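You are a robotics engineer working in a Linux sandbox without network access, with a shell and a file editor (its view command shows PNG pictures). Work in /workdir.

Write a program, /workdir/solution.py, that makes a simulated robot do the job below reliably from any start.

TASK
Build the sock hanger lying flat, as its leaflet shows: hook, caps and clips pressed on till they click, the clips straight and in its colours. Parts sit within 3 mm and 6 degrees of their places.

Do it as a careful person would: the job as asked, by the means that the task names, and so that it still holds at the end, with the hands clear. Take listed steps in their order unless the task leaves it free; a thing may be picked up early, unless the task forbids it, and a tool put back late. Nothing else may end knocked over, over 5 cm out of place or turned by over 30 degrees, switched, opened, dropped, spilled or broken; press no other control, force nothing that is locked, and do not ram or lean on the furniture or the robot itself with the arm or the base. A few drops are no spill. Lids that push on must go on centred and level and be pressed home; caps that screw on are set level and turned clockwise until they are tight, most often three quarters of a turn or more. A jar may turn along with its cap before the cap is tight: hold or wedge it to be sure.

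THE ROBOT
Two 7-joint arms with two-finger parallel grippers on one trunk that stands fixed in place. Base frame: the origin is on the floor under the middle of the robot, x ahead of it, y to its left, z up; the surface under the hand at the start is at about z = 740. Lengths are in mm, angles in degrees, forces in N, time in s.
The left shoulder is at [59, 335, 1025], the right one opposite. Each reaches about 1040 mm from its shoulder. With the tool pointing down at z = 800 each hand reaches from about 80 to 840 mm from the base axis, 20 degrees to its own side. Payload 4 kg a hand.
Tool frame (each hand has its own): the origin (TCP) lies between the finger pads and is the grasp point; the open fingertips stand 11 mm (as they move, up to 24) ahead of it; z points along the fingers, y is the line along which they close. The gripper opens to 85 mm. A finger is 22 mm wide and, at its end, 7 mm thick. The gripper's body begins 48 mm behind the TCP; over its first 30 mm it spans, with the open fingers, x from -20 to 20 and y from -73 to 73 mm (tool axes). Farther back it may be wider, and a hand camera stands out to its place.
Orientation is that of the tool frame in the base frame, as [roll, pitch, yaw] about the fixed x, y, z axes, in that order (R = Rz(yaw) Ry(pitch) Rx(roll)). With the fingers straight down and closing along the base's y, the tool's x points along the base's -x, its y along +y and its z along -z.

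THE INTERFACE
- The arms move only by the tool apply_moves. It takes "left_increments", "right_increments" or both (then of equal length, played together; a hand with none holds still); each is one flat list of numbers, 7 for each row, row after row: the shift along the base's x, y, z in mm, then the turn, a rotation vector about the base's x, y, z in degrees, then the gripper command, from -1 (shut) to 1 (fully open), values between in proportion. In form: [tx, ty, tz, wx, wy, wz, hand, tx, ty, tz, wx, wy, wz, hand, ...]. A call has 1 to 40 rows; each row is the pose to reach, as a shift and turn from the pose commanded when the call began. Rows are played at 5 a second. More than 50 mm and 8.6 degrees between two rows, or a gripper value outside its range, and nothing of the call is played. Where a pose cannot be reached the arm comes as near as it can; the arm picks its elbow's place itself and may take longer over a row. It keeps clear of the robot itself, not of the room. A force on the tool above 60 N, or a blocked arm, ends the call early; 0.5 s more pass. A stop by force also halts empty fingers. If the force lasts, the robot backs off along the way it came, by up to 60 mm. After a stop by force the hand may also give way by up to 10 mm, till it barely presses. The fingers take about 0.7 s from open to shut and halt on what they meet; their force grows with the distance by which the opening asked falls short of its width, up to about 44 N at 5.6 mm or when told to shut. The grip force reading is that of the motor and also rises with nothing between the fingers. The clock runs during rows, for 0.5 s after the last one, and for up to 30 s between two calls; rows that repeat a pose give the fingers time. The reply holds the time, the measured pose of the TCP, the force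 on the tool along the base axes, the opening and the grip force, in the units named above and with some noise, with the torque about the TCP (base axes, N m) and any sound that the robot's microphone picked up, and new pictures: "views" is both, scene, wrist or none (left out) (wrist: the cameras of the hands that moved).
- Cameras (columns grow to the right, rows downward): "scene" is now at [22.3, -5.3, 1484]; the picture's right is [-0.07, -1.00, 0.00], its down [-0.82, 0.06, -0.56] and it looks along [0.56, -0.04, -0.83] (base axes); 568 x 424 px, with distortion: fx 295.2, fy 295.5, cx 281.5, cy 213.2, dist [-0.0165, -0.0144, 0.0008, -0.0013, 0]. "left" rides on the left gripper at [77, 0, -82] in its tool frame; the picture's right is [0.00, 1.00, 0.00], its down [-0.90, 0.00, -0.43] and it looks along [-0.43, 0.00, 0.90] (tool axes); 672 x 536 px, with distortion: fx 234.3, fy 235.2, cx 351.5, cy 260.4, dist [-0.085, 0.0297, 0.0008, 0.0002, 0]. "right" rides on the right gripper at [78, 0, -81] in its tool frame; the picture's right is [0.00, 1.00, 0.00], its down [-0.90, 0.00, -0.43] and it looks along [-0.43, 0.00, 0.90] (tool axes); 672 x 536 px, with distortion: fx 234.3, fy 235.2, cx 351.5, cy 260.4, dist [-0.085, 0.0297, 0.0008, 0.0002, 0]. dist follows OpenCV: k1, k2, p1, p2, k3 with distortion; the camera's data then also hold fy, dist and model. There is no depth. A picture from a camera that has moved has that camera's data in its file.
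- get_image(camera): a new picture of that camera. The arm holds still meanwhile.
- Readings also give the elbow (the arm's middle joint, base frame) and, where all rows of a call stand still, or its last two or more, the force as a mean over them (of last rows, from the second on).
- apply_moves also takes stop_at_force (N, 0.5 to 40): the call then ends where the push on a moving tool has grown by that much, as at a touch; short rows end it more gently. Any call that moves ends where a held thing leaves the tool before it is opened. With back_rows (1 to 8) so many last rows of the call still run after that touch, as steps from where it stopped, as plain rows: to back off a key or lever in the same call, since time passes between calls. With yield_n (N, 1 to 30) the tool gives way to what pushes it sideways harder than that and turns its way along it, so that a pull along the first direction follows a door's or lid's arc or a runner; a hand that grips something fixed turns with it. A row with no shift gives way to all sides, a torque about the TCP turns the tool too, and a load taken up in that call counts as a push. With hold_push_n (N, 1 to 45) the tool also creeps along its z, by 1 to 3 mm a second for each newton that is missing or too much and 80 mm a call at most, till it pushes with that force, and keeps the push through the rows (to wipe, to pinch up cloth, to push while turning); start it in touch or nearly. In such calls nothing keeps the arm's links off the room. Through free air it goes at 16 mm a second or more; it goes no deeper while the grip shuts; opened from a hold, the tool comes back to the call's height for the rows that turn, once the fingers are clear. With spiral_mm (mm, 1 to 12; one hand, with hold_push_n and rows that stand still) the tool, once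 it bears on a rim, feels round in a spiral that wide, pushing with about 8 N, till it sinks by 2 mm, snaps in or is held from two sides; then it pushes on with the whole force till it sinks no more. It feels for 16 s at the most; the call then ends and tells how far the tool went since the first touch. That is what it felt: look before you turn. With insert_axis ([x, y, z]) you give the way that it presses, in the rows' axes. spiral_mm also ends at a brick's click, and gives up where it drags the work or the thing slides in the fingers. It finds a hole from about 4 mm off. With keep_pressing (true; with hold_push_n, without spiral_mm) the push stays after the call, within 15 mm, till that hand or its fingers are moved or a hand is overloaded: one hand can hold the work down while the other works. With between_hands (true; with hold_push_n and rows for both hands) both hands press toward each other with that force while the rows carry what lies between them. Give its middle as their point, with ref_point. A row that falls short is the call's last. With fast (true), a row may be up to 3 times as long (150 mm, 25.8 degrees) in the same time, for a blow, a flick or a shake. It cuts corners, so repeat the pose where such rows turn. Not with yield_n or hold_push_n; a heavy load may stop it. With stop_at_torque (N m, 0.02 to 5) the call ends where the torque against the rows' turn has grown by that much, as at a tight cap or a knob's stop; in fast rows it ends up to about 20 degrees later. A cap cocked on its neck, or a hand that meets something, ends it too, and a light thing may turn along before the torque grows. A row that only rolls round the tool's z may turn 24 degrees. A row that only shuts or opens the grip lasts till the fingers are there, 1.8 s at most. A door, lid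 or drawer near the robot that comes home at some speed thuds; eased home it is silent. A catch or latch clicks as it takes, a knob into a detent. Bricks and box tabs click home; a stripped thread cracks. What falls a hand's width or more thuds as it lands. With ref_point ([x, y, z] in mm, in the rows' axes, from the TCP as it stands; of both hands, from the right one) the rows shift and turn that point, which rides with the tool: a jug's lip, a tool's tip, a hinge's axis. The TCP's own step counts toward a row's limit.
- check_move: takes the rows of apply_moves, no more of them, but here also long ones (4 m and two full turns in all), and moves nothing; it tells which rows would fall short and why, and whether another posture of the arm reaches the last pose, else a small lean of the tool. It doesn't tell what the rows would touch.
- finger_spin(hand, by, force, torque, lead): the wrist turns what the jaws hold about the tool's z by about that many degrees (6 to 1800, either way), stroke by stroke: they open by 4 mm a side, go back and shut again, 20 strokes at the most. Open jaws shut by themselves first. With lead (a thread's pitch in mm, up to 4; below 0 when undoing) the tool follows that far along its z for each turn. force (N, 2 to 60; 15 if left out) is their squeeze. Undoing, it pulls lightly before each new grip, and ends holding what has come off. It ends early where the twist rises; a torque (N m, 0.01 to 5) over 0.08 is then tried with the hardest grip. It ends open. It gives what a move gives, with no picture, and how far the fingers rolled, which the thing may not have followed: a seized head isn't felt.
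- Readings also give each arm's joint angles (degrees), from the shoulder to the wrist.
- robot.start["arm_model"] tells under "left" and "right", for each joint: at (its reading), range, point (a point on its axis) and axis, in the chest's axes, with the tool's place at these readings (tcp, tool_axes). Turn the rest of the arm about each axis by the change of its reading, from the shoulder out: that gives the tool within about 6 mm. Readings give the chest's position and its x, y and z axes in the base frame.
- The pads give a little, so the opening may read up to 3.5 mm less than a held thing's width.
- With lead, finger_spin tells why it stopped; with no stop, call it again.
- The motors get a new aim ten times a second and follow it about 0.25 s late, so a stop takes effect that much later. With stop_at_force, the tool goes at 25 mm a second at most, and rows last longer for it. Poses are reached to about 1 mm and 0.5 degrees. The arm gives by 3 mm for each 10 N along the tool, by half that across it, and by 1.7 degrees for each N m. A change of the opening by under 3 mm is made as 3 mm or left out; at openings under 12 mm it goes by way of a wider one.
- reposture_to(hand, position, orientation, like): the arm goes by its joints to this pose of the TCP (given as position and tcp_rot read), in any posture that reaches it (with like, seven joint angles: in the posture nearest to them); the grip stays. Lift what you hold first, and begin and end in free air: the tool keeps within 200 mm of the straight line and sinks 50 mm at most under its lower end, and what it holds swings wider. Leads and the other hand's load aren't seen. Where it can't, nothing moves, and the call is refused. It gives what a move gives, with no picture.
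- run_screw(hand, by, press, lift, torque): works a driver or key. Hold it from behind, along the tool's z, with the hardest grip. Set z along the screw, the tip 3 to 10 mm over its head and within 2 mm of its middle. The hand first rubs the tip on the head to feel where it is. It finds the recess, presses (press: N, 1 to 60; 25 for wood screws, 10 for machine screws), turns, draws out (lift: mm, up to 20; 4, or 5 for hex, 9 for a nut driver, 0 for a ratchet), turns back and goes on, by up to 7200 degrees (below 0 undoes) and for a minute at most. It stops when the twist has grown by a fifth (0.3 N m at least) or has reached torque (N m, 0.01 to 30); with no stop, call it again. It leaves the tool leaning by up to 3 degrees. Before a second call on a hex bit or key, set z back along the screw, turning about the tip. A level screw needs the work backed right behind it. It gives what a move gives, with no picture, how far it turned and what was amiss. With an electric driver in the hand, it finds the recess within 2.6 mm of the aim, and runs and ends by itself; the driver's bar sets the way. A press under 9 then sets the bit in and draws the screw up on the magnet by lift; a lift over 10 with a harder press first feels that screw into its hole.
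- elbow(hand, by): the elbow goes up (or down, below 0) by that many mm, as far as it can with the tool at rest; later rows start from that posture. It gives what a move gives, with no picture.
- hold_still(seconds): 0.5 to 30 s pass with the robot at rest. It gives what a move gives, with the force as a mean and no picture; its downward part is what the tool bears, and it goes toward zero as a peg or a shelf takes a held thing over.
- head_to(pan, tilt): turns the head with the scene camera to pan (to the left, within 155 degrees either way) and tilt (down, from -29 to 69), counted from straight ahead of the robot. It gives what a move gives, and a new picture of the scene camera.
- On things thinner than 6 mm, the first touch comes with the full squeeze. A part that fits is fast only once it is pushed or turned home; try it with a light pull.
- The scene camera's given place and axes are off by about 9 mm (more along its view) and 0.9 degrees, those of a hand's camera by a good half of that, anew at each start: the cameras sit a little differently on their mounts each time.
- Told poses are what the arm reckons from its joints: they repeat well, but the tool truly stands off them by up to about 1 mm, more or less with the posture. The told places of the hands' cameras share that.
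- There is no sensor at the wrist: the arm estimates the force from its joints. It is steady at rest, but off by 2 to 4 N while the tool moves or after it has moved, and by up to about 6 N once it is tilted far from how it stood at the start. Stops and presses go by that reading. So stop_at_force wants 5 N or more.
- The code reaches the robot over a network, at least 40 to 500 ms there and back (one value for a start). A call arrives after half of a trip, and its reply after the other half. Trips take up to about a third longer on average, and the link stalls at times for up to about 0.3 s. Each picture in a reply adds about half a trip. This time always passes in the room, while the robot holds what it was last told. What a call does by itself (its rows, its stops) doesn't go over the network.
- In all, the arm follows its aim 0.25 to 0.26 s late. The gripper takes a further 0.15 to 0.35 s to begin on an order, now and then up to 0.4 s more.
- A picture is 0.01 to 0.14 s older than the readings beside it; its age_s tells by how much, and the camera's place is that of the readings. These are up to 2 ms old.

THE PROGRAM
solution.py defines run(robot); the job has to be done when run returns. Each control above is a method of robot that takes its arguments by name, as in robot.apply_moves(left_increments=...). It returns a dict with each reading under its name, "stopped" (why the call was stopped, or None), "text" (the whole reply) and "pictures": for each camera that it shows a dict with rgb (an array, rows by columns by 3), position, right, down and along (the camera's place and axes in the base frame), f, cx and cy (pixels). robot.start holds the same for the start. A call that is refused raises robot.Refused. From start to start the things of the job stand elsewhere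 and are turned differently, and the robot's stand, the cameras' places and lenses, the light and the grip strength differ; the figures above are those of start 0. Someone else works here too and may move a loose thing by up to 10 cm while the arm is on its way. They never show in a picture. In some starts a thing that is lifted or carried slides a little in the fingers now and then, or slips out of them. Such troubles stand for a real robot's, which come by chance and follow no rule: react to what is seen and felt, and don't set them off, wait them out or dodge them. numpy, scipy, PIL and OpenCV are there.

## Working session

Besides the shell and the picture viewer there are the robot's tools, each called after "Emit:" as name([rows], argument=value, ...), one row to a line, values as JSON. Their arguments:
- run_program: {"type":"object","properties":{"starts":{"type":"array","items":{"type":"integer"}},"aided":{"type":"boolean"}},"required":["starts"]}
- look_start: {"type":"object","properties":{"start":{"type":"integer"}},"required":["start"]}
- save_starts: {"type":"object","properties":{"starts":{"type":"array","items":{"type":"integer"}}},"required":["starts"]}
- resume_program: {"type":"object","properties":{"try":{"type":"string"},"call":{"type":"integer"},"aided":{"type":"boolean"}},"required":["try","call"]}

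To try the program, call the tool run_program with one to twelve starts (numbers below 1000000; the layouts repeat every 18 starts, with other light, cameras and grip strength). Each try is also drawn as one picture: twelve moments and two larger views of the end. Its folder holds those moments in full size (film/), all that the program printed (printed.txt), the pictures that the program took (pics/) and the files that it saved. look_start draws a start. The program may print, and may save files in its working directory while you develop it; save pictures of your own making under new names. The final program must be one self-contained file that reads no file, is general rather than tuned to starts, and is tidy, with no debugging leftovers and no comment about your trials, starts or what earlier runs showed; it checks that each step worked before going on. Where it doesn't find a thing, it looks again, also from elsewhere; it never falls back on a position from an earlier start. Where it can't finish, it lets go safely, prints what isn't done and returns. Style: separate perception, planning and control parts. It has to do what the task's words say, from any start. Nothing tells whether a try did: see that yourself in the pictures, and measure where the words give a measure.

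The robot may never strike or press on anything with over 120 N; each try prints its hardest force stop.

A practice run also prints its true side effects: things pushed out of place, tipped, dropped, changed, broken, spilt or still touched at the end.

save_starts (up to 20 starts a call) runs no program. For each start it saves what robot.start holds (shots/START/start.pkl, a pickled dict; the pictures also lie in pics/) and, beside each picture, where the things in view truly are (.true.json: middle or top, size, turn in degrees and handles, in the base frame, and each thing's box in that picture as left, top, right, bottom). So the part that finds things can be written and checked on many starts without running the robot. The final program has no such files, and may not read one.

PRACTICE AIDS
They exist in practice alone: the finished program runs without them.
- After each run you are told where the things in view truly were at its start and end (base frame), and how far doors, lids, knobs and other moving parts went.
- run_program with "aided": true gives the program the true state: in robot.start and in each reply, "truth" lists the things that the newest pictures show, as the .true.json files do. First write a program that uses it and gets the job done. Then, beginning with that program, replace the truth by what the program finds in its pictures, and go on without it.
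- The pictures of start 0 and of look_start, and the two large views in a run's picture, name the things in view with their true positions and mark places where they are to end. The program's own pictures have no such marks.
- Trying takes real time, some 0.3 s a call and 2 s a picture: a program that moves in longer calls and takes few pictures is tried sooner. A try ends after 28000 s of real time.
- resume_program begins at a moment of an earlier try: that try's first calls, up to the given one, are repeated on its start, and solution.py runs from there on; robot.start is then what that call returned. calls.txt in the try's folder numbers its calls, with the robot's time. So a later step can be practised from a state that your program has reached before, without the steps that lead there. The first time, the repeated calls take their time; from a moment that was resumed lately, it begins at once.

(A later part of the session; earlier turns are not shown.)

```bash
cd /workdir && sed -n '95,244p' src/40_kinematics.py; cat src/30_scene.py
```

```text
                break
        return None

    def path(self, joints, start, goal, row_shift=ROW_SHIFT):
        """Evenly spaced poses to the goal, turning the way round that the wrist allows."""
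        yaws = [heading(pose @ DOWN) for pose in (start, goal)]
        tilts = [rotation_vector(turn(z=-yaw) @ pose @ DOWN) for yaw, pose in zip(yaws, (start, goal))]
        reaches = [apply(pose, WRIST_IN_TOOL) - self.shoulder for pose in (start, goal)]
        swing = wrap(np.degrees(np.arctan2(reaches[1][1], reaches[1][0]) - np.arctan2(reaches[0][1], reaches[0][0])))
        sense = -np.sign(self.axes[6] @ self.tool[:3, 2])
        spin = wrap(yaws[1] - yaws[0])
        if abs(spin) > 20:
            spin = min((spin - 360, spin, spin + 360), key=lambda s: abs(joints[6] + sense * (s - swing)))
        travel = goal[:3, 3] - start[:3, 3]
        count = int(np.ceil(max(1, np.linalg.norm(travel) / row_shift,
                                (abs(spin) + np.linalg.norm(tilts[1] - tilts[0])) / ROW_TURN)))
        return [shift(*(start[:3, 3] + s * travel)) @ turn(z=yaws[0] + s * spin)
                @ turn(*(tilts[0] + s * (tilts[1] - tilts[0]))) @ DOWN for s in np.arange(1, count + 1) / count]

    def with_elbow_up(self, joints, goal):
        """The joints after going to a goal with the elbow at its highest."""
        for pose in self.path(joints, self.forward(joints)[0], goal):
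            joints = self.with_swivel(self.follow(joints, pose), 0)
        return joints

    def rehearse(self, joints, goals, room, spare=False):
        """The joints after passing through the goals, or None if a limit or the room is in the way."""
        pose = self.forward(joints)[0]
        low = np.minimum(self.low + spare * JOINT_SPARE, joints - 2)
        high = np.maximum(self.high - spare * JOINT_SPARE, joints + 2)
        least = min(4.0 * spare, self.clearance(joints, room) - 2)
        least_play = min(LEAST_SHOULDER_PLAY + 4.0 * spare, shoulder_play(joints) - 5)
        for goal in goals:
            for pose in self.path(joints, pose, goal):
                joints = self.follow(joints, pose)
                if joints is None or np.any(joints < low) or np.any(joints > high):
                    return None
                if shoulder_play(joints) < least_play or self.clearance(joints, room) < least:
                    return None
        return joints

    def clearance(self, joints, room):
        pose, points, _ = self.forward(joints)
        balls = np.vstack([np.c_[apply(pose, HAND_BALLS[:, :3]), HAND_BALLS[:, 3]],
                           np.c_[[(points[3] + points[5]) / 2, points[3]], [ELBOW_RADIUS] * 2],
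                           np.c_[apply(pose, room.load), np.zeros(len(room.load))]])
        return room.clearance(balls[:, :3], balls[:, 3])


@dataclass
class Room:
    """What an arm has to keep clear of: the walls at the table's sides, the trunk, the other hand and the leaflet."""
    middle: float = 0.0
    half_width: float = 500.0
    leaflet: np.ndarray = None  # the middle of its lower edge; x points to its back, y along the edge
    leaflet_width: float = TABLE_WIDTH
    other_hand: np.ndarray = None
    load: np.ndarray = field(default_factory=lambda: np.zeros((0, 3)))  # points of a held part, in the tool frame

    def clearance(self, centres, radii):
        gaps = self.half_width - np.abs(centres[:, 1] - self.middle)
        gaps = np.minimum(gaps, np.hypot(*centres[:, :2].T) - TRUNK_RADIUS)
        if self.other_hand is not None:
            apart = centres - self.other_hand
            gaps = np.minimum(gaps, np.linalg.norm(np.c_[apart[:, :2], np.minimum(apart[:, 2], 0)], axis=1) - 110)
        if self.leaflet is not None:
            x, y, z = apply(inverse(self.leaflet), centres).T
            lean = np.radians(LEAFLET_LEAN)
            outside = np.array([z * np.sin(lean) - x * np.cos(lean), np.abs(y) - self.leaflet_width / 2,
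                                z - LEAFLET_HEIGHT * np.cos(lean)])
            gaps = np.minimum(gaps, np.linalg.norm(np.maximum(outside, 0), axis=0))
        return float((gaps - radii).min() - 6)


class Reach:
    """Finds the ways by which one arm gets to poses."""
    SWING_HEIGHT = 880.0  # the elbow is swung only with the hand this high
    LONGEST, EASY = 718.0, (460.0, 650.0)  # distances from the shoulder to the wrist

    def __init__(self, kinematics, side):
        self.kinematics, self.outward = kinematics, 1 if side == 'left' else -1
        self.room, self.known = Room(), {}
        self.neutral = shift(500, 260 * self.outward, self.SWING_HEIGHT) @ tool_axes(0, 0)
        joints = kinematics.with_elbow_up(kinematics.zero, self.neutral)
        self.postures = [kinematics.with_swivel(joints, swivel) for swivel in (0, 15, -15)]

    @property
    def parking(self):
        """Where the hand waits while the other works."""
        aside = min(400, self.outward * self.room.middle + self.room.half_width - 140)
        return shift(250, self.outward * aside, 1000) @ tool_axes(0, 0)

    def set_room(self, **changes):
        self.room, self.known = replace(self.room, **changes), {}

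    def stretch(self, wrists):
        return np.linalg.norm(wrists - self.kinematics.shoulder, axis=-1)

    def strain(self, wrists):
        """How far wrist places lie outside the easy range."""
        stretch = self.stretch(wrists)
        return np.maximum(0, np.maximum(self.EASY[0] - stretch, stretch - self.EASY[1]))

    def allows(self, pose, rise=50.0):
        """Whether the hand can come down to a pose from above."""
        if self.stretch(apply(pose, WRIST_IN_TOOL)) > self.LONGEST:
            return False
        key = (*np.round(pose[:3, 3] / 3), *np.round(pose[:3, :3] * 40).ravel(), rise)
            way = [shift(z=rise) @ pose, pose]
            ends = (self.kinematics.rehearse(joints, way, self.room, spare=True) for joints in self.postures)
            self.known[key] = any(end is not None for end in ends)

    def route(self, joints, goals, then, load):
        """Legs to the goals, from which the arm can then go on, or None.

        A leg is a list of poses, and the joints to which the elbow is swung before it or None.
        """
        kinematics, room = self.kinematics, replace(self.room, load=load)

        def onward(joints, legs, swivels):
            for swivel in swivels:
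                start = joints if swivel is None else kinematics.with_swivel(joints, swivel)
                if start is None or kinematics.clearance(start, room) < min(0, kinematics.clearance(joints, room)):
                    continue
                end = kinematics.rehearse(start, legs[0] + (then if len(legs) == 1 else []), room)
                if end is None or swivel is None and len(legs) == 1 and abs(kinematics.swivel(end)) > 30:
                    continue
                swings = (0, 15, -15, 30, -30) if end[1] > LEAST_SHOULDER_BEND else ()
                rest = onward(end, legs[1:], (None, *swings)) if len(legs) > 1 else []
                if rest is not None:
                    return [(None if swivel is None else start, legs[0])] + rest
            return None

        pose = kinematics.forward(np.r_[joints[:6], np.clip(joints[6], -EASY_WRIST_TURN, EASY_WRIST_TURN)])[0]
        high = at_height(pose, max(pose[2, 3], self.SWING_HEIGHT))
        for legs in ([goals], [[high], goals], [[self.neutral], goals], [[high], [self.neutral], goals]):
            route = onward(joints, legs, [None])
            if route:
                return route
        return None

    def viewpoints(self, point, gap, yaw, pitch, roll=0.0, ray=-27.0):
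        """Poses from which the camera sees a point from that far, along a ray that many degrees off the fingers."""
        outward = np.r_[(point - self.kinematics.shoulder)[:2], 0]
        for lean in (0, 10, -10, 20, -20, 30, 45):
            axes = turn(*np.cross(outward, UP) * lean / np.linalg.norm(outward)) @ tool_axes(yaw, pitch, roll)
            sight = CAMERA_IN_TOOL + gap * np.array([np.sin(np.radians(ray)), 0, np.cos(np.radians(ray))])
            yield shift(*(point - apply(axes, sight))) @ axes


# ======================================================================================
# Perception: what is known of the scene
# ======================================================================================

class Scene:
    """Where the board, the leaflet, the loose parts and the growing hanger are."""

    def __init__(self, board, rim, frame):
        self.board, self.rim, self.leaflet = board, rim, None
        self.frame, self.bar = Part('frame', 'white', frame), None
        self.loose, self.steps = [self.frame], []
        self.fresh = []  # the loose parts that the last picture showed closely
        self.passed_on = None  # the part that was laid down last
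        self.mirages = []  # what seemed a part from afar but not from close by, since anything was last moved or sought

    @property
    def level(self):
        return self.board[2, 3]

    @property
    def slots(self):
        return [slot for step in self.steps for slot in step]

    def missing(self, kind):
        return [slot for slot in self.slots if slot.kind == kind and not slot.filled]

    def lacks(self, kind, colour=None):
        return not self.steps or any(colour in (None, slot.colour) for slot in self.missing(kind))

    def next_slots(self):
        """The empty slots of the first step that isn't finished."""
        return next((empty for step in self.steps if (empty := [slot for slot in step if not slot.filled])), [])

    @property
    def linked(self):
        return len(self.missing('link')) < len(END_PINS)

    def slot_of(self, kind):
        return next(slot for slot in self.slots if slot.kind == kind)

    def rail(self, kind):
        return {'frame': self.frame, 'bar': self.bar}.get(kind)

    @property
    def rails(self):
        """The frame and the bar, once they have been put in their places."""
        return [self.rail(slot.kind) for slot in self.slots if slot.kind in FACES and slot.filled]

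    def place(self, slot):
        return (self.board if slot.base == 'board' else self.rail(slot.base).pose) @ slot.seat

    def offset(self, rail):
        """How the frame or the bar lies in the axes of its place."""
        return inverse(self.place(self.slot_of(rail.kind))) @ rail.pose

    def askew(self, slot):
        """By how much a mounted part has swung about its pin. A link shows it by where the bar is."""
        if slot.kind != 'link' or not slot.filled:
            return slot.askew
        x, y, _ = apply(inverse(self.frame.pose) @ self.bar.pose, [0, slot.seat[1, 3], 0])
        return np.degrees(np.arctan2(slot.seat[1, 3] - y, -x))

    def swung(self, slot):
        """The pose in which a slot's part really lies."""
        pin = [RAIL_SPACING / 2 if slot.kind == 'link' else 0, 0, 0]
        return self.place(slot) @ turned_about(np.eye(4), pin, self.askew(slot) * UP)

    def built(self):
        return [self.rail(slot.kind) or Part(slot.kind, slot.colour, self.swung(slot), slot=slot)
                for slot in self.slots if slot.filled]

    def planned(self, site=None):
        """The parts of the finished hanger: where it is being built, or with its frame at another site."""
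        poses, parts = {'board': self.board}, []
        if site is None and self.slot_of('frame').filled:
            site = self.frame.pose
        for slot in self.slots:
            poses[slot.kind] = site if slot.kind == 'frame' and site is not None else poses[slot.base] @ slot.seat
            parts.append(Part(slot.kind, slot.colour, poses[slot.kind]))
        return parts

    def relief(self, parts):
        return Relief(self.board, self.rim, parts)

    def others(self, part):
        return self.built() + [other for other in self.loose if other is not part]

    def obstacles(self, part, more=()):
        """The relief among which a part is handled; what sits on the frame goes along with that."""
        riders = [] if part is self.frame else self.built()
        return self.relief([*riders, *more, *(other for other in self.loose if other is not part)])

    def fill(self, slot, part):
        slot.filled = True
        if slot.kind == 'bar':
            self.bar = part
        if part in self.loose:
            self.loose.remove(part)

    def loosen(self, rail):
        """Counts the frame or the bar among the loose parts again."""
        self.slot_of(rail.kind).filled, self.bar = False, None if rail is self.bar else self.bar
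        self.loose.append(rail)

    def take(self, part):
        self.loose.remove(part)
        self.fresh, self.mirages = [], []
        part.taken_from += (part.rest,)
        part.misses, part.tried, part.slot, part.presses = 0, (), None, 0

    def observe(self, view, focus, radius, held=None):
        """Brings the loose parts around a point up to date."""
        def wanted(points):
            return np.linalg.norm((points - focus)[..., :2], axis=-1) < radius

        known = self.built() + ([held] if held else [])
        relief, found = self.relief(self.built()), []
        hidden = grown(view.mask(LEAFLET_STAND, self.leaflet), 6)
        for kind, colour in [('clip', colour) for colour in CLIP_COLOURS] + [('bar', 'teal')]:
            if self.lacks(kind, colour):
                alike = [part for part in known if part.colour == colour]
                found += find_by_colour(view, relief, colour, wanted, hidden | view.silhouette(alike))
        found = [part for part in found if part.kind != 'hook' or self.may_be_hook(view, part)]
        outside = [part for part in self.loose if not wanted(part.middle)]
        hidden |= view.silhouette([*known, *found, *outside, self.frame])
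        for kind, find in (('link', find_links), ('cap', find_caps)):
            if self.lacks(kind):
                found += find(view, relief, wanted, hidden)
                hidden |= view.silhouette(found)
        for slot in self.next_slots():
            if slot.kind not in FACES and not held and wanted(place_of(self.place(slot))):
                found = self.with_threaded(view, slot, found)
        self.merge(view, focus, [part for part in found if view.share(part) > 0.8])

    def may_be_hook(self, view, part):
        """Whether a part is the loose hook rather than an end of the bar whose rest is out of view."""
        bar = view.silhouette([other for other in self.loose if other.kind == 'bar'])
        return self.lacks('hook') and bar[view.mask(SHAPES['hook'], part.pose)].mean() < 0.6

    def with_threaded(self, view, slot, found):
        """The parts found, amended if one sits loosely on a slot's pin: it would seem to lie on top of that."""
        place, radius = self.place(slot), 24 if slot.kind == 'link' else 14
        near = [part for part in found if part.kind == slot.kind and distance(part.pose, place) < radius]
        likely = is_capped(view, place) if slot.kind == 'cap' else any(
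            part.colour == slot.colour and (part.rest == 0 or part.kind == 'link') for part in near)
        error = self.seat_error(view, slot) if likely else None
        if error is None or np.hypot(*error[:2, 3]) > 3:
            return found
        return [part for part in found if part not in near] + [Part(slot.kind, slot.colour, place @ error, slot=slot)]

    def merge(self, view, focus, found):
        def is_close(part):
            return np.linalg.norm((part.middle - focus)[:2]) < 50

        def matches(part, others):
            return [other for other in others
                    if other.name == part.name and np.linalg.norm(other.middle - part.middle) < 30]

        self.fresh = []
        for old in [part for part in self.loose if part is not self.frame]:
            if near := matches(old, found):
                new = min(near, key=lambda new: np.linalg.norm(new.middle - old.middle))
                found.remove(new)
                laid_on_side = old.kind == 'cap' and old.taken_from and old.rest == new.rest == 1
                if laid_on_side and abs(wrap(new.yaw - old.yaw)) > 90:  # its two ends look alike from the side
                    new.pose = turned_about(new.pose, new.middle, 180 * UP)
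                self.fresh += [old] * bool(is_close(old))
                old.pose, old.rest, old.score, old.slot = new.pose, new.rest, new.score, new.slot
            elif is_close(old) and view.share(old) > 0.8:
                self.loose.remove(old)
                self.mirages.append(old)
        self.loose += [new for new in found if is_close(new) or not matches(new, self.mirages)]

    def track(self, view, rail, held=None):
        """Follows the frame or the bar as it shifts a little. Returns how well it was seen."""
        load = view.silhouette([held] if held else [], 3)
        hidden = load | view.silhouette([part for part in self.others(rail) if part is not rail], 3)
        targets = [(view, FACES[rail.kind], FACE_COLOURS[rail.kind], hidden)]
        linked = [slot.seat[1, 3] for slot in self.slots if slot.kind == 'link' and slot.filled]
        for slot in self.slots:
            if slot.kind == 'cap' and slot.base == rail.kind and slot.seat[1, 3] in linked:
                shape, colour = (SHAPES['cap'], 'black') if slot.filled else (BARE_PIN, rail.colour)
                targets.append((view, [apply(slot.seat, solid) for solid in shape], colour, load))
        below = apply(inverse(rail.pose), place_of(view.pose))[1]
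        pose, found = fit(targets, rail.pose, rail.pose @ shift(0, below), [3, 3, 1, 0, 0, 1.5], [8, 5, 3, 2, 2])
        if found > 0.5:
            rail.pose = at_height(pose, self.level)
            self.draw_along(self.bar if rail is self.frame else self.frame)
        return found

    def draw_along(self, rail):
        """Keeps the frame or the bar as far from the other as the links do."""
        if not self.lacks('link'):
            stretch = distance(self.frame.pose, self.bar.pose) - RAIL_SPACING
            rail.pose = rail.pose @ shift((stretch - np.clip(stretch, -2, 2)) * (1 if rail is self.bar else -1))

    def work_lies_still(self, view, held=None):
        """Whether the frame and the bar lie about where they did, as far as a view shows them."""
        return all([self.track(view, rail, held) > 0.7 for rail in self.rails if view.share(rail) > 0.3])

    def seat_error(self, view, slot):
        """How a mounted part lies in the axes of its place, or None if it isn't seen there."""
        place, swivels = self.place(slot), slot.kind in ('hook', 'clip')
        spread, best, error = [1.5, 1.5, 0, 0, 0, 0 if slot.kind == 'cap' else 6], 0.4, None
        for angle in sorted(range(-63, 64, 9), key=abs) if swivels else (0,):
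            start = self.swung(slot) @ turn(z=angle)
            pose, found = fit([(view, SHAPES[slot.kind], slot.colour, None)], start, start, spread, [8, 5, 3, 2, 2])
            if found > best and (angle == 0 or distance(pose, place) < 3):
                best, error = found + 0.05, inverse(place) @ pose
            if best > 0.7:
                break
        if swivels and error is not None:
            slot.askew = heading(error)
        return error

    def lies_on_pins(self, view, slot, error):
        """Whether a link lies in its place, with the bar's pin standing up through its eye."""
        if error is None or np.hypot(*error[:2, 3]) > 3.5 or abs(heading(error)) > 4:
            return False
        pin = apply(self.place(slot) @ error, [[[-RAIL_SPACING / 2, 0, z] for z in range(7, 13)]])
        return sample(view.matte('teal'), view.pixels(pin)).mean() > 0.5

    def locate(self, view, rail, yaws):
        """Finds the frame or the bar anew in a view from high up. Returns whether it was found."""
        last = rail.pose
        if self.track(view, rail) > 0.7:
            return True
        for pose in (find_rail([view], self.board, rail.kind, rail.colour, yaws), last):
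            if pose is not None:
                rail.pose = pose
                if view.share(rail) > 0.5 and self.track(view, rail) > 0.6:
                    return True
        return False

    def locate_work(self, view):
        """Finds the frame and the bar, and sees which links still lie on them. Returns whether they were found."""
        if not self.locate(view, self.frame, range(0, 360, 4)):
            return False
        found = not self.bar or self.locate(view, self.bar, heading(self.frame.pose) + np.arange(-30, 31, 2))
        capped = [slot.seat[1, 3] for slot in self.slots if slot.kind == 'cap' and slot.filled]
        for part in self.built():
            if part.kind == 'link' and part.slot.seat[1, 3] not in capped and view.share(part) > 0.9:
                part.slot.filled = self.seat_error(view, part.slot) is not None
        if not found and not self.linked:
            self.loosen(self.bar)
        return found or not self.linked
```

```bash
cd /workdir && cat src/44_plan.py
```

```text
# ======================================================================================
# Planning: grasps, and which part goes where next
# ======================================================================================

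FINGER_THICKNESS = 7.0
FINGER = np.array([[x, y, -back] for x in np.linspace(-11, 11, 9)
                   for y, back in ((0, 0), (3.5, 0), (7.5, 0), (7.5, 9), (9, 18), (19, 31), (30, 45))])
BODY = np.array([[x, y, z] for x in (-20, 0, 20) for y, z in ((0, -47), (40, -47), (40, -24), (58, -55), (75, -85))]
                + [[x, y, z] for x, z in ((55, -82), (100, -66), (110, -90)) for y in (0, 24)], float)
CARRY_HEIGHT = 42.0  # of anything's lowest point above the board
RELEASE_GAP = 9.0  # by how much the fingers open to let go
MOUNT_PITCHES = (12, 20, 4, -6, 28)
MOUNT_HOLDS = {  # how far along a part it is held for mounting, how high the fingertips are and how wide it is there
    'hook': (0.0, 7.3, 15.0), 'link': (0.0, 2.5, 12.0), 'cap': (0.0, 2.0, 16.0), 'clip': (-22.0, 2.7, 18.6)}
SQUARING_HOLDS = {'hook': (52.0, 4.0, 51.6), 'link': (0.0, 2.5, 12.0), 'clip': (-52.0, 4.0, 15.5)}
STATIONS = {  # where else it can be held, across its length
    'frame': [(0, -22), (0, 22)], 'bar': [(0, 0), (0, -46), (0, 46), (0, -93), (0, 93)], 'hook': [(0, 0), (52, 0)],
    'link': [(0, 0), (12, 0), (-12, 0)], 'clip': [(-24, 0), (-44, 0), (-58, 0)], 'cap': [(0, 0)]}
LINK_EYES = [(46, 0), (-46, 0)]
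HOVERS = {  # where a held part waits beside its seat, so that the camera sees both: ahead and outward
    'hook': (-60, 0), 'link': (-40, 35), 'cap': (0, 25), 'clip': (-16, 0)}
HOVER_HEIGHT = 22.0
STRAIGHT = {'hook': 2.0, 'clip': 2.5, 'link': 0.75}  # a part that is more askew is straightened
MOST_SAG = {'hook': 7.0, 'link': 6.0, 'cap': 6.0, 'clip': 3.0}  # in the fingers, of a part that is to be mounted
MOST_NUDGES, MOST_TURNS, MOST_PRESSES = 5, 5, 2  # for each part
REMOVAL_HEIGHT = 80.0  # the hanger is lifted so high that what leans on it slips off
GRASP_PITCHES = (8, -4, 20, -16, 32, -28, 42)  # a leaning hand reaches farther
GRASP_ROLLS = ((0, 2.0), (10, 1.0), (15, 1.0), (19, 1.0), (24, 1.0), (0, 0.3))  # each with the fingertips' clearance
GRASP_GAPS = ((13, 13), (8, 8), (5, 5), (3, 13), (13, 3), (3, 3))  # between a part and the fingers as they come down
SNUG_GAP = 6.0  # the least that they add up to
FAR_PITCHES, FAR_SKEWS = (32, 42, 52, 60), (0, 15, -15, 30, -30, 45, -45, 60, -60)


@lru_cache(maxsize=200)
def hand_points(width, opening, margin=0.0):
    """Points on the hand's underside while its fingers go from one opening to another."""
    half = np.vstack([FINGER * [1 + margin / 11, 1, 1] + [0, gap / 2, finger_reach(gap)]
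                      for gap in np.linspace(width, opening + 2 * margin, 4)] + [BODY])
    return np.vstack([half, half * [1, -1, 1]])


def headroom(relief, tool, points):
    points = apply(tool, points)
    return float((points[:, 2] - relief.at(points)).min())


def fingers_on(point, pitch, width, yaw=0.0, roll=0.0):
    """The tool's pose with the pads on both sides of a point and their lowest corner at its height."""
    sense = 1.0 if pitch >= 0 else -1.0
    return (shift(*point) @ turn(z=yaw) @ turn(x=roll) @ shift(-sense * 11 * max(0.0, 1 - abs(pitch) / 45))
            @ tool_axes(0, pitch) @ shift(sense * 11, 0, -finger_reach(width)))


def mount_hold(kind, pitch):
    """The tool's pose in the axes of a part that it is to mount."""
    along, height, width = MOUNT_HOLDS[kind]
    tool = fingers_on((along, 0, height), pitch, width)
    if kind == 'clip':  # as near to the eye as the rail lets the fingers come
        tool = shift(-RAIL_WIDTH / 2 - 1.7 - apply(tool, [11, 0, finger_reach(width)])[0]) @ tool
    return tool


def hover_pose(slot, place):
    ahead, outward = HOVERS[slot.kind]
    return place @ shift(ahead, outward * np.sign(slot.seat[1, 3]), HOVER_HEIGHT)


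@dataclass
class Hold:
    """How the hand works on a mounted part, in the axes of its place."""
    tool: np.ndarray
    opening: float = 0.0
    point: np.ndarray = None  # where the fingertips bear


def pressing_holds(kind):
    """Holds in which the shut fingertips rest on a part, as near to its pin as they can without touching that."""
    if kind == 'cap':
        return [Hold(fingers_on((0, 0, 12), pitch, 0), point=12 * UP) for pitch in (0, 8, 16, 24)]
    sense, pitches = (1, (4, 10, 20, 30)) if kind == 'hook' else (-1, (-8, -2, 4))
    tools = [shift(sense * (5.8 + 4 * max(0.0, sense * np.tan(np.radians(pitch)))), 0, 14)
             @ tool_axes(0, pitch) @ shift(sense * 11, 0, -finger_reach(0)) for pitch in pitches]
    return [Hold(tool, point=apply(tool, [-11 * np.sign(pitch), 0, finger_reach(0)]))
            for tool, pitch in zip(tools, pitches)]


def squaring_holds(kind):
    """Holds by which a mounted part can be turned about its pin."""
    along, height, width = SQUARING_HOLDS[kind]
    return [hold for gap in (14, 8) for pitch in MOUNT_PITCHES for hold in (
        Hold(fingers_on((along, 0, height), pitch, width), width + gap),
        Hold(mount_hold(kind, pitch), MOUNT_HOLDS[kind][2] + gap))]


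def sits_well(error):
    """Whether a part lies within what the job allows."""
    return error is not None and np.hypot(*error[:2, 3]) < 3 and abs(heading(error)) < 6


def nearer_side(point):
    return 'left' if point[1] > 0 else 'right'


def both_sides(first):
    return sorted(SIDES, key=lambda side: side != first)


def first_of(plans):
    return next(filter(None, plans), None)


class PinSearch:
    """Where to try next for a pin that was missed: the likeliest place that no touch has ruled out."""
    STEP, SCATTER, CAPTURE = 0.1, 1.1, 0.9

    def __init__(self):
        self.offsets = TopView((0, 0, 0), (4, 4), self.STEP).points
        self.odds = np.exp(-np.linalg.norm(self.offsets, axis=2) / self.SCATTER)

    def next_offset(self):
        odds = cv2.GaussianBlur(self.odds, (0, 0), 0.6 * self.CAPTURE / self.STEP)
        return self.offsets[np.unravel_index(np.argmax(odds), odds.shape)]

    def missed(self, offset):
        self.odds *= 0.02 + ramp(np.linalg.norm((self.offsets - offset)[..., :2], axis=2), self.CAPTURE, 0.6)


def alike_poses(part):
    """The poses in which a part would look as it does."""
    turns = range(0, 360, 360 if part.rest == 1 else {'cap': 30, 'link': 180}.get(part.kind, 360))
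    axis = part.lean[:3, 2]
    return sorted((turned_about(part.pose, part.middle, axis * angle) for angle in turns),
                  key=lambda pose: abs(replace(part, pose=pose).yaw))


def squared(pose, point, across):
    """A part's pose after the jaws have turned its nearest axis onto the line along which they close."""
    cosines = across @ pose[:3, :3]
    nearest = np.argmax(np.abs(cosines))
    twist = np.cross(pose[:3, nearest] * np.sign(cosines[nearest]), across)
    return turned_about(pose, point, np.degrees(twist / np.sinc(np.arcsin(min(1.0, np.linalg.norm(twist))) / np.pi)))


@dataclass
class Handling:
    """How a part is held to be laid down again."""
    attitude: np.ndarray  # in which it is let go
    rest: int  # in which it then lands
    stations: list
    leans: list  # the hand's yaw against the part, and its pitch
    height: float = -2.0  # of the fingertips above the part's underside, at least
    gap: float = RELEASE_GAP
    roll: float = 0.0  # of the hand, to either side
    clearance: float = 2.0  # under the fingertips
    most_twist: float = 90.0  # that the jaws may give the part as they shut

    def landing(self, kind, pose, level):
        """The pose in which a part comes to lie: it falls about its lowest corner."""
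        foot = HULLS[kind][np.argmin(apply(pose, HULLS[kind])[:, 2])]
        flat = lying(kind, self.rest, 0, 0, heading(pose @ inverse(self.attitude)), level)
        return shift(*(apply(pose, foot) - apply(flat, foot))[:2]) @ flat


def either_way(pitches):
    return [(yaw, pitch) for pitch in pitches for yaw in (0, 180)]


def carrying(part):
    """Moves a part as it lies. A link on its side is held by an eye: its square middle would be gripped cornerwise."""
    stations = LINK_EYES if (part.kind, part.rest) == ('link', 1) else STATIONS[part.kind]
    return Handling(RESTS[part.kind][part.rest], part.rest, stations, either_way(GRASP_PITCHES))


def rolling(axis, stations, height):
    """Rolls a long part off its side, as far as lets its edge meet the board just before the lower finger."""
    lean = np.degrees(np.arctan2(FINGER_THICKNESS, height)) + 3
    return Handling(turn(*lean * np.array(axis)), 0, stations, either_way((0, 14, -14)), height, gap=6.0)


def toppling(rest):
    """Takes the hook by its top as it stands on its edge, and leans it so far that it falls the right way up."""
    attitude = turn(x=-45 * np.sign(RESTS['hook'][rest][2, 1])) @ RESTS['hook'][rest]
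    return Handling(attitude, 0, [(54, 0), (60, 0), (48, 0)], either_way((0, 14, -14, 28)), 37.0, gap=6.0)


def upending(sense, station):
    """Swings a part that lies upside down over its eye, and stands it on that, leaning the right way."""
    leans = [(90 - 90 * sense, pitch) for pitch in (58, 50, 66)]
    return Handling(turn(y=65 * sense), 0, [station], leans, gap=2 * RELEASE_GAP)


TIPPINGS = {  # for each rest but the upright one
    ('cap', 1): Handling(turn(y=14), 0, STATIONS['cap'], [(0, -26), (180, 50)]),
    ('cap', 2): Handling(turn(y=104), 1, STATIONS['cap'], [(0, -26), (180, 50)]),
    ('bar', 1): rolling((0, 1, 0), STATIONS['bar'], 11.0),
    ('bar', 2): rolling((0, -1, 0), STATIONS['bar'], 11.0),
    ('bar', 3): replace(rolling((0, 1, 0), STATIONS['bar'][1:], 11.0), height=-2.0, roll=20, clearance=1.0),
    ('link', 1): replace(rolling((1, 0, 0), STATIONS['link'], 8.5), roll=21, most_twist=30),
    ('clip', 1): rolling((1, 0, 0), [(-46, 0), (-54, 0)], 10.5),
    ('clip', 2): rolling((-1, 0, 0), [(-46, 0), (-54, 0)], 10.5),
    ('clip', 3): upending(1, (-56, 0)),
    ('link', 2): upending(1, (-12, 0)),
    ('hook', 1): upending(-1, (52, 0)),
    ('hook', 2): toppling(2),
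    ('hook', 3): toppling(3)}


def tipping(part):
    """Takes a part on to its next rest. One that has fallen back is let go nearer to that."""
    handling = TIPPINGS[part.kind, part.rest]
    landed, share = RESTS[part.kind][handling.rest], (1.0, 0.8, 0.9)[part.taken_from.count(part.rest) % 3]
    return replace(handling, attitude=turn(*share * rotation_vector(handling.attitude @ inverse(landed))) @ landed)


def next_hold(part):
    """About how the hand will come for a part."""
    if part.rest == 0 and part.kind in MOUNT_HOLDS:
        return part.pose @ mount_hold(part.kind, MOUNT_PITCHES[0])
    handling = tipping(part) if part.rest else carrying(part)
    flip, pitch = handling.leans[0]
    point = apply(part.pose, [*handling.stations[0], MIDDLES[part.kind][2]])
    return fingers_on(point, pitch, 16, part.yaw + flip + (90 if part.kind in FACES else 0))


@dataclass
class Grasp:
    part: Part
    tool: np.ndarray
    grip: np.ndarray  # the part's pose in the tool frame once the jaws have shut
    width: float
    opening: float
    handling: Handling

    def holds(self, width):
        """Whether shut fingers that stand so wide apart have the part between them."""
        return width > max(3.0, self.width / 2 - 2)

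    @property
    def sink(self):
        """How much higher the hand has to stay till its fingers are nearly shut, if one hangs lower."""
        return (self.opening - self.width - SNUG_GAP) / 2 * abs(self.tool[2, 1])


@dataclass
class Plan:
    side: str
    grasp: Grasp
    slot: Slot = None  # where the part is mounted
    target: np.ndarray = None  # or else its pose when it is let go

    @property
    def part(self):
        return self.grasp.part

    @property
    def tool(self):
        return self.grasp.tool


@dataclass
class Nudge:
    """A plan to slide a part along under the shut fingertips."""
    side: str
    part: Part
    tool: np.ndarray
    stroke: np.ndarray


@dataclass
class Removal:
    """A plan to lift the capped hanger by its bar, and to set it down at another site."""
    side: str
    grasp: Grasp
    motion: np.ndarray


def mount_grasps(part, pitch, relief):
    """Grasps from which an upright part can go straight onto its pin."""
    width = MOUNT_HOLDS[part.kind][2]
    for pose in alike_poses(part):
        pose = lying(part.kind, 0, *part.middle[:2], heading(pose), part.middle[2] - MIDDLES[part.kind][2])
        tool = pose @ mount_hold(part.kind, pitch)
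        for gap in (16, 10, SNUG_GAP):
            if headroom(relief, tool, hand_points(width, width + gap, 1.5)) > 1.2:
                yield Grasp(part, tool, inverse(tool) @ pose, width, width + gap, carrying(part))
                break


def any_grasps(part, relief, handling):
    """All grasps by which a part can be handled so, the best first."""
    kind, rolls, rated = part.kind, {handling.roll, -handling.roll}, []
    for pose, (rank, station) in itertools.product(alike_poses(part), enumerate(handling.stations)):
        yaw = replace(part, pose=pose).yaw + (90 if kind in FACES else 0)
        axes = shift(*apply(pose, [*station, MIDDLES[kind][2]])) @ turn(z=yaw)
        points = apply(inverse(axes) @ pose, CLOUDS[kind])
        points = points[(np.abs(points[:, 0]) < 10) & (np.abs(points[:, 1]) < 28)]
        width = float(np.ptp(points[:, 1]))
        middle = apply(axes, [0, (points[:, 1].min() + points[:, 1].max()) / 2, 0])
        bottom, top = axes[2, 3] + points[:, 2].min(), axes[2, 3] + points[:, 2].max()
        for (order, (flip, pitch)), lean in itertools.product(enumerate(handling.leans), rolls):
            centred = fingers_on((*middle[:2], 0), pitch, width, yaw + flip, lean)
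            slant, held = abs(centred[2, 1]) / 2, squared(pose, middle, centred[:3, 1])
            twist = np.linalg.norm(rotation_vector(held @ inverse(pose)))
            for left, right in GRASP_GAPS:
                tool = shift(*axes[:3, 1] * (left - right) / 2) @ centred
                room = min(headroom(relief, tool, hand_points(width, width + gap, 1.5)) + slant * (gap - SNUG_GAP)
                           for gap in (left + right, SNUG_GAP))
                height = max(handling.clearance - room, bottom + handling.height)
                if top - height < max(3.5, 2 + slant * width) or twist > handling.most_twist:
                    continue
                grasp = Grasp(part, shift(z=height) @ tool, inverse(shift(z=height) @ centred) @ held,
                              width, width + left + right, handling)
                drop = apply(let_go_at(grasp, handling.attitude, 0.0), HULLS[kind])[:, 2].min()
                if drop < 8:
                    rated.append((4 * max(0.0, 7 - top + height) + 15 / left + 15 / right + rank + order / 4 + drop
                                  + abs(wrap(yaw + flip)) / 90 + twist / 4
                                  + sum(3 for other in part.tried if distance(tool, other) < 8), grasp))
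    return [grasp for _, grasp in sorted(rated, key=lambda pair: pair[0])]


def far_grasps(part, relief, skew):
    """Grasps by a hand that leans far and is turned against a part. The jaws swing that round as they shut."""
    poses = [turned_about(part.pose, part.middle, share * skew * UP) for share in (0.3, 0.6, 1.0)]
    if relief.beyond_board(part.middle) < 0 or min(headroom(relief, pose, CLOUDS[part.kind]) for pose in poses) < -3:
        return []
    handling = replace(carrying(part), stations=[MIDDLES[part.kind][:2]], leans=either_way(FAR_PITCHES))
    itself = Relief(relief.board, relief.rim, [part])

    def fits(grasp):
        return min(headroom(itself, grasp.tool, hand_points(grasp.opening - 10, grasp.opening)),
                   headroom(relief, grasp.tool, hand_points(grasp.width, grasp.opening, 1.5))) > 0.5

    grasps = [first_of(filter(fits, (replace(grasp, part=part, opening=opening) for opening in (45, 65, FULL_OPENING))))
              for grasp in any_grasps(replace(part, pose=poses[-1]), relief, handling)]
    return list(filter(None, grasps))


def lies_sideways(tool):
    """Whether one finger is under what the hand holds."""
    return abs(tool[2, 1]) > 0.5


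def let_go_at(grasp, pose, level):
    """A held part's pose, raised or lowered till it or the hand just meets a level.

    The fingers need room to open, unless one lies under the part: that one stays down, and only the other gives way.
    """
    tool = pose @ inverse(grasp.grip)
    gap, room = (0, 0) if lies_sideways(tool) else (grasp.handling.gap, 1)
    hand = apply(tool, hand_points(grasp.width, grasp.width + gap))
    return shift(z=level - min(apply(pose, HULLS[grasp.part.kind])[:, 2].min(), hand[:, 2].min() - room)) @ pose


class Planner:
    """Chooses the next part, the arm and the grasp, and where the part goes."""
    PLACE_TOLERANCE = {'frame': (12.0, 4.0), 'bar': (3.0, 0.8)}

    def __init__(self, scene, reaches):
        self.scene, self.reaches = scene, reaches
        self.site = None  # to which the frame is to go, with all that is on it

    def in_place(self, rail, slack=1.0):
        """Whether the frame or the bar lies well enough for the next step."""
        offset = self.scene.offset(rail)
        far, askew = slack * np.array(self.PLACE_TOLERANCE[rail.kind])
        return rail.rest == 0 and np.hypot(*offset[:2, 3]) < far and abs(heading(offset)) < askew

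    def strayed_rails(self):
        """The frame or the bar if it has left its place before a link holds them together."""
        return [rail for rail in self.scene.rails if not self.scene.linked and not self.in_place(rail, 2.5)]

    def part_to_press(self):
        """A part that sits on its pin but hasn't clicked, or None. One that won't click is taken off again."""
        return first_of(part for part in self.scene.loose
                        if part.slot and part.kind != 'link' and part.presses < MOST_PRESSES)

    def link_to_turn(self, slack):
        """The link by which the bar is to be brought square, or None. The one that has swung outward has more room."""
        scene = self.scene
        links = [slot for slot in scene.slots if slot.kind == 'link' and not scene.lacks('link')
                 and slot.turns < MOST_TURNS and abs(scene.askew(slot)) > slack * STRAIGHT['link']]
        return min(links, key=lambda slot: (slot.turns // 2, scene.askew(slot) * slot.seat[1, 3]), default=None)

    def resting_place(self, grasp, side):
        """Where to lay a held part down, out of the way if that can be."""
        for keep_free in ([] if grasp.part.kind in FACES else self.scene.planned(self.site), []):
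            target = self.free_spot(grasp, side, keep_free)
            if target is not None:
                return target
        raise Trouble(f'there is no room for the {grasp.part.name}')

    def loose_in_turn(self):
        return sorted(self.scene.loose, key=lambda part: (part.failures, part not in self.scene.fresh))

    def next_plan(self, slots, side):
        """What to do next toward filling the slots, or None if no part for them is known or can be taken."""
        scene, sides, loose = self.scene, both_sides(side), self.loose_in_turn()
        plan = self.make_room(sides)
        if plan:
            return plan
        pairs = [(part, slot) for part in loose for slot in slots if part.name == f'{slot.colour} {slot.kind}']
        for _, equals in itertools.groupby(pairs, key=lambda pair: pair[0].failures):
            equals = sorted(equals, key=lambda pair: (
                pair[0] not in scene.fresh, nearer_side(pair[0].middle) != side,
                np.linalg.norm(pair[0].middle - place_of(scene.place(pair[1])))))
            plan = (first_of(self.direct(part, slot, sides) for part, slot in equals)
                    or first_of(self.by_way_of_the_board(part, slot) for part, slot in equals))
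            if plan:
                return plan
        return first_of(self.nudge(part, sides) for part, _ in pairs)

    def make_room(self, sides):
        """A plan that clears the hanger's site, or else takes the hanger to a better one; None if there is no need."""
        scene, stuck = self.scene, []
        for _ in range(4):
            planned = scene.planned(self.site)
            zone = scene.relief(planned)
            intruders = [part for part in self.loose_in_turn() if self.intrudes(part, zone)]
            for part in intruders:
                plan = self.transfer(part, sides, planned) or self.nudge(part, sides)
                if plan:
                    return plan
            if scene.lacks('cap') or not intruders and self.site is None and self.is_well_sited(zone):
                return None
            if not intruders and self.site is not None and (plan := self.removal(sides)):
                return plan
            stuck += intruders
            self.site = self.better_site(stuck)
        self.site = None
        return None

    def intrudes(self, part, zone):
        """Whether a part lies where the hanger is to be, and isn't about to go into it."""
        awaited = part.kind in FACES or part is self.scene.passed_on and self.site is None
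        return not awaited and part.failures < 6 and zone.crowds(part)

    def is_well_sited(self, relief):
        """Whether the hanger faces the robot, with the board under its frame and its bar."""
        scene = self.scene
        return abs(heading(scene.offset(scene.frame))) < 25 and all(map(relief.bears, scene.rails))

    def better_site(self, stuck):
        """A site on the board that is well away from the stuck parts, and from as many others as can be."""
        scene = self.scene
        middle = scene.place(scene.slot_of('frame'))
        work, zone = scene.relief(scene.built()), scene.relief(scene.planned(middle))
        stuck = stuck + list(filter(work.crowds, scene.loose))

        def cost(aside):
            back = middle @ shift(0, -aside) @ inverse(middle)
            gaps = {part: zone.space(apply(back @ part.pose, CLOUDS[part.kind][::5])).min() for part in scene.loose}
            return (abs(aside) + 60 * sum(gap < ROOM_ROUND_WORK for gap in gaps.values())
                    + 30 * sum(max(0, 3 * ROOM_ROUND_WORK - gaps[part]) for part in stuck))

        return middle @ shift(0, min(range(-260, 261, 20), key=cost))

    def removal(self, sides):
        scene = self.scene
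        motion = self.site @ inverse(scene.frame.pose)
        relief = scene.relief([part for part in scene.others(None) if part is not scene.bar])
        for grasp, side in itertools.product(any_grasps(scene.bar, relief, carrying(scene.bar))[:40], sides):
            if all(self.reaches[side].allows(tool, REMOVAL_HEIGHT) for tool in (grasp.tool, motion @ grasp.tool)):
                return Removal(side, grasp, motion)
        return None

    def direct(self, part, slot, sides):
        """A plan that takes a part straight to its slot."""
        scene, place = self.scene, self.scene.place(slot)
        relief = scene.obstacles(part)
        if part.rest or part.hemmed_in:
            return None
        if slot.kind in FACES:
            for grasp, side in itertools.product(any_grasps(part, relief, carrying(part))[:40], sides):
                target = let_go_at(grasp, place, scene.level)
                if self.reaches[side].allows(grasp.tool) and self.reaches[side].allows(target @ inverse(grasp.grip)):
                    return Plan(side, grasp, target=target)
            return None
        uncertain = part.kind == 'link' and not relief.bears(part)
        if slope(part.lean) > 3 or uncertain or part.doubted:
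            return None
        for pitches, side in itertools.product((MOUNT_PITCHES[:3], MOUNT_PITCHES[3:]), sides):
            reach = self.reaches[side]
            for pitch in pitches:
                hold = mount_hold(slot.kind, pitch)
                if reach.allows(place @ hold, 15) and reach.allows(hover_pose(slot, place) @ hold, 25):
                    for grasp in mount_grasps(part, pitch, relief):
                        if reach.allows(grasp.tool):
                            return Plan(side, grasp, slot)
        return None

    def by_way_of_the_board(self, part, slot):
        """A plan that lays a part down where and how it is easier to take for its slot."""
        place = self.scene.place(slot)
        next_side = nearer_side(place_of(place))
        keep_free = [] if slot.kind == 'bar' else [Part(slot.kind, slot.colour, place)]
        return self.transfer(part, both_sides(next_side), keep_free, next_side)

    def nudge(self, part, sides):
        """A plan that slides a part to where the fingers have more room."""
        relief, points = self.scene.obstacles(part), apply(part.pose, CLOUDS[part.kind])
        shifts = TopView((0, 0, 0), (24, 24), 4).points.reshape(-1, 3)
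        ways = points[::7] + np.array([0, 0.3, 0.6, 1.0])[:, None, None, None] * shifts[:, None]
        from_edge = relief.beyond_board(ways) * np.sign(relief.beyond_board(part.middle))
        spaces = np.clip(np.minimum(relief.space(ways), from_edge), 0, 14)
        blocked = (spaces[1:] == 0).mean(2).max(0) > (spaces[0] == 0).mean() + 0.03
        gains = (spaces[1:] - spaces[0]).mean((0, 2)) * ~blocked * relief.on_table(ways[-1]).all(1)
        if gains.max() < 1.5 or part.nudges >= MOST_NUDGES:
            return None
        stroke, yaw = shifts[np.argmax(gains)], part.yaw + (90 if part.kind in FACES else 0)
        stations = np.roll(STATIONS[part.kind], part.nudges + 1, 0)
        for station, (flip, pitch), side in itertools.product(stations, either_way((0, 12, 24, -12, 36)), sides):
            x, y, _ = apply(part.pose, [*station, MIDDLES[part.kind][2]])
            top = points[np.hypot(*(points[:, :2] - (x, y)).T) < 12, 2].max()
            tool = fingers_on((x, y, top), pitch, 0, yaw + flip)
            if all(headroom(relief, pose, hand_points(0, 0)) > -1 and self.reaches[side].allows(pose)
                   for pose in (tool, shift(*stroke) @ tool)):
                return Nudge(side, part, tool, stroke)
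        return None

    def transfer(self, part, sides, keep_free, next_side=None):
        if part.hemmed_in:
            return None
        relief = self.scene.obstacles(part)
        ways = [tipping(part)] if part.rest else []
        ways += [replace(carrying(part), roll=roll, clearance=clearance) for roll, clearance in GRASP_ROLLS]
        for grasps in itertools.chain((any_grasps(part, relief, handling) for handling in ways),
                                      (far_grasps(part, relief, skew) for skew in FAR_SKEWS)):
            for some, side in itertools.product((grasps[:12], grasps[12:]), sides):
                for grasp in itertools.islice((grasp for grasp in some if self.reaches[side].allows(grasp.tool)), 6):
                    target = self.free_spot(grasp, side, keep_free, next_side)
                    if target is not None:
                        return Plan(side, grasp, target=target)
        return None

    def free_spot(self, grasp, side, keep_free, next_side=None):
        """The pose in which to let a held part go on the board, well within the reach of the arm that takes it next."""
        scene, part, handling, options = self.scene, grasp.part, grasp.handling, []
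        giver, taker = self.reaches[side], self.reaches[next_side or side]
        standing, reserved = scene.obstacles(part), scene.obstacles(part, keep_free)
        spots = apply(scene.board, TopView((0, 0, 0), (156, 420), 12).points.reshape(-1, 3))
        spots = spots[reserved.space(spots) > 16]
        for yaw in heading(scene.board) + np.arange(-180, 180, 30):
            pose = let_go_at(grasp, turn(z=yaw) @ handling.attitude, 0.0)
            landed = replace(part, pose=handling.landing(part.kind, pose, 0.0), rest=handling.rest)
            pose, landed.pose = (shift(*-landed.middle[:2]) @ each for each in (pose, landed.pose))
            tool, again = pose @ inverse(grasp.grip), next_hold(landed)
            footprint = spots[:, None] + apply(landed.pose, CLOUDS[part.kind][::40])
            hand = apply(tool, hand_points(grasp.width, grasp.width + handling.gap))
            hand = spots[:, None] + np.vstack([hand[hand[:, 2] < 30][::3], place_of(tool)])
            space = np.minimum(reserved.space(footprint).min(1), standing.space(hand).min(1) + 7)
            wrists = spots + apply(tool, WRIST_IN_TOOL)
            cost = (4 * np.maximum(0, 26 - space) + 0.5 * giver.strain(wrists)
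                    + taker.strain(spots + apply(again, WRIST_IN_TOOL))
                    + 0.15 * abs(yaw) + 0.04 * np.linalg.norm(spots - part.middle, axis=1))
            usable = ((space > 12) & (standing.beyond_board(footprint).max(1) < -8)
                      & (giver.stretch(wrists) < Reach.LONGEST - 8))
            options += [(cost[i], shift(*spots[i]), pose, again)
                        for i in np.argsort(cost + 1e6 * ~usable)[[0, 8, 40, 120]] if usable[i]]
        options.sort(key=lambda option: option[0])
        for takers in ([taker], [giver], []):
            for _, spot, pose, again in options:
                if giver.allows(spot @ pose @ inverse(grasp.grip)) and all(arm.allows(spot @ again) for arm in takers):
                    return spot @ pose
        return None
```

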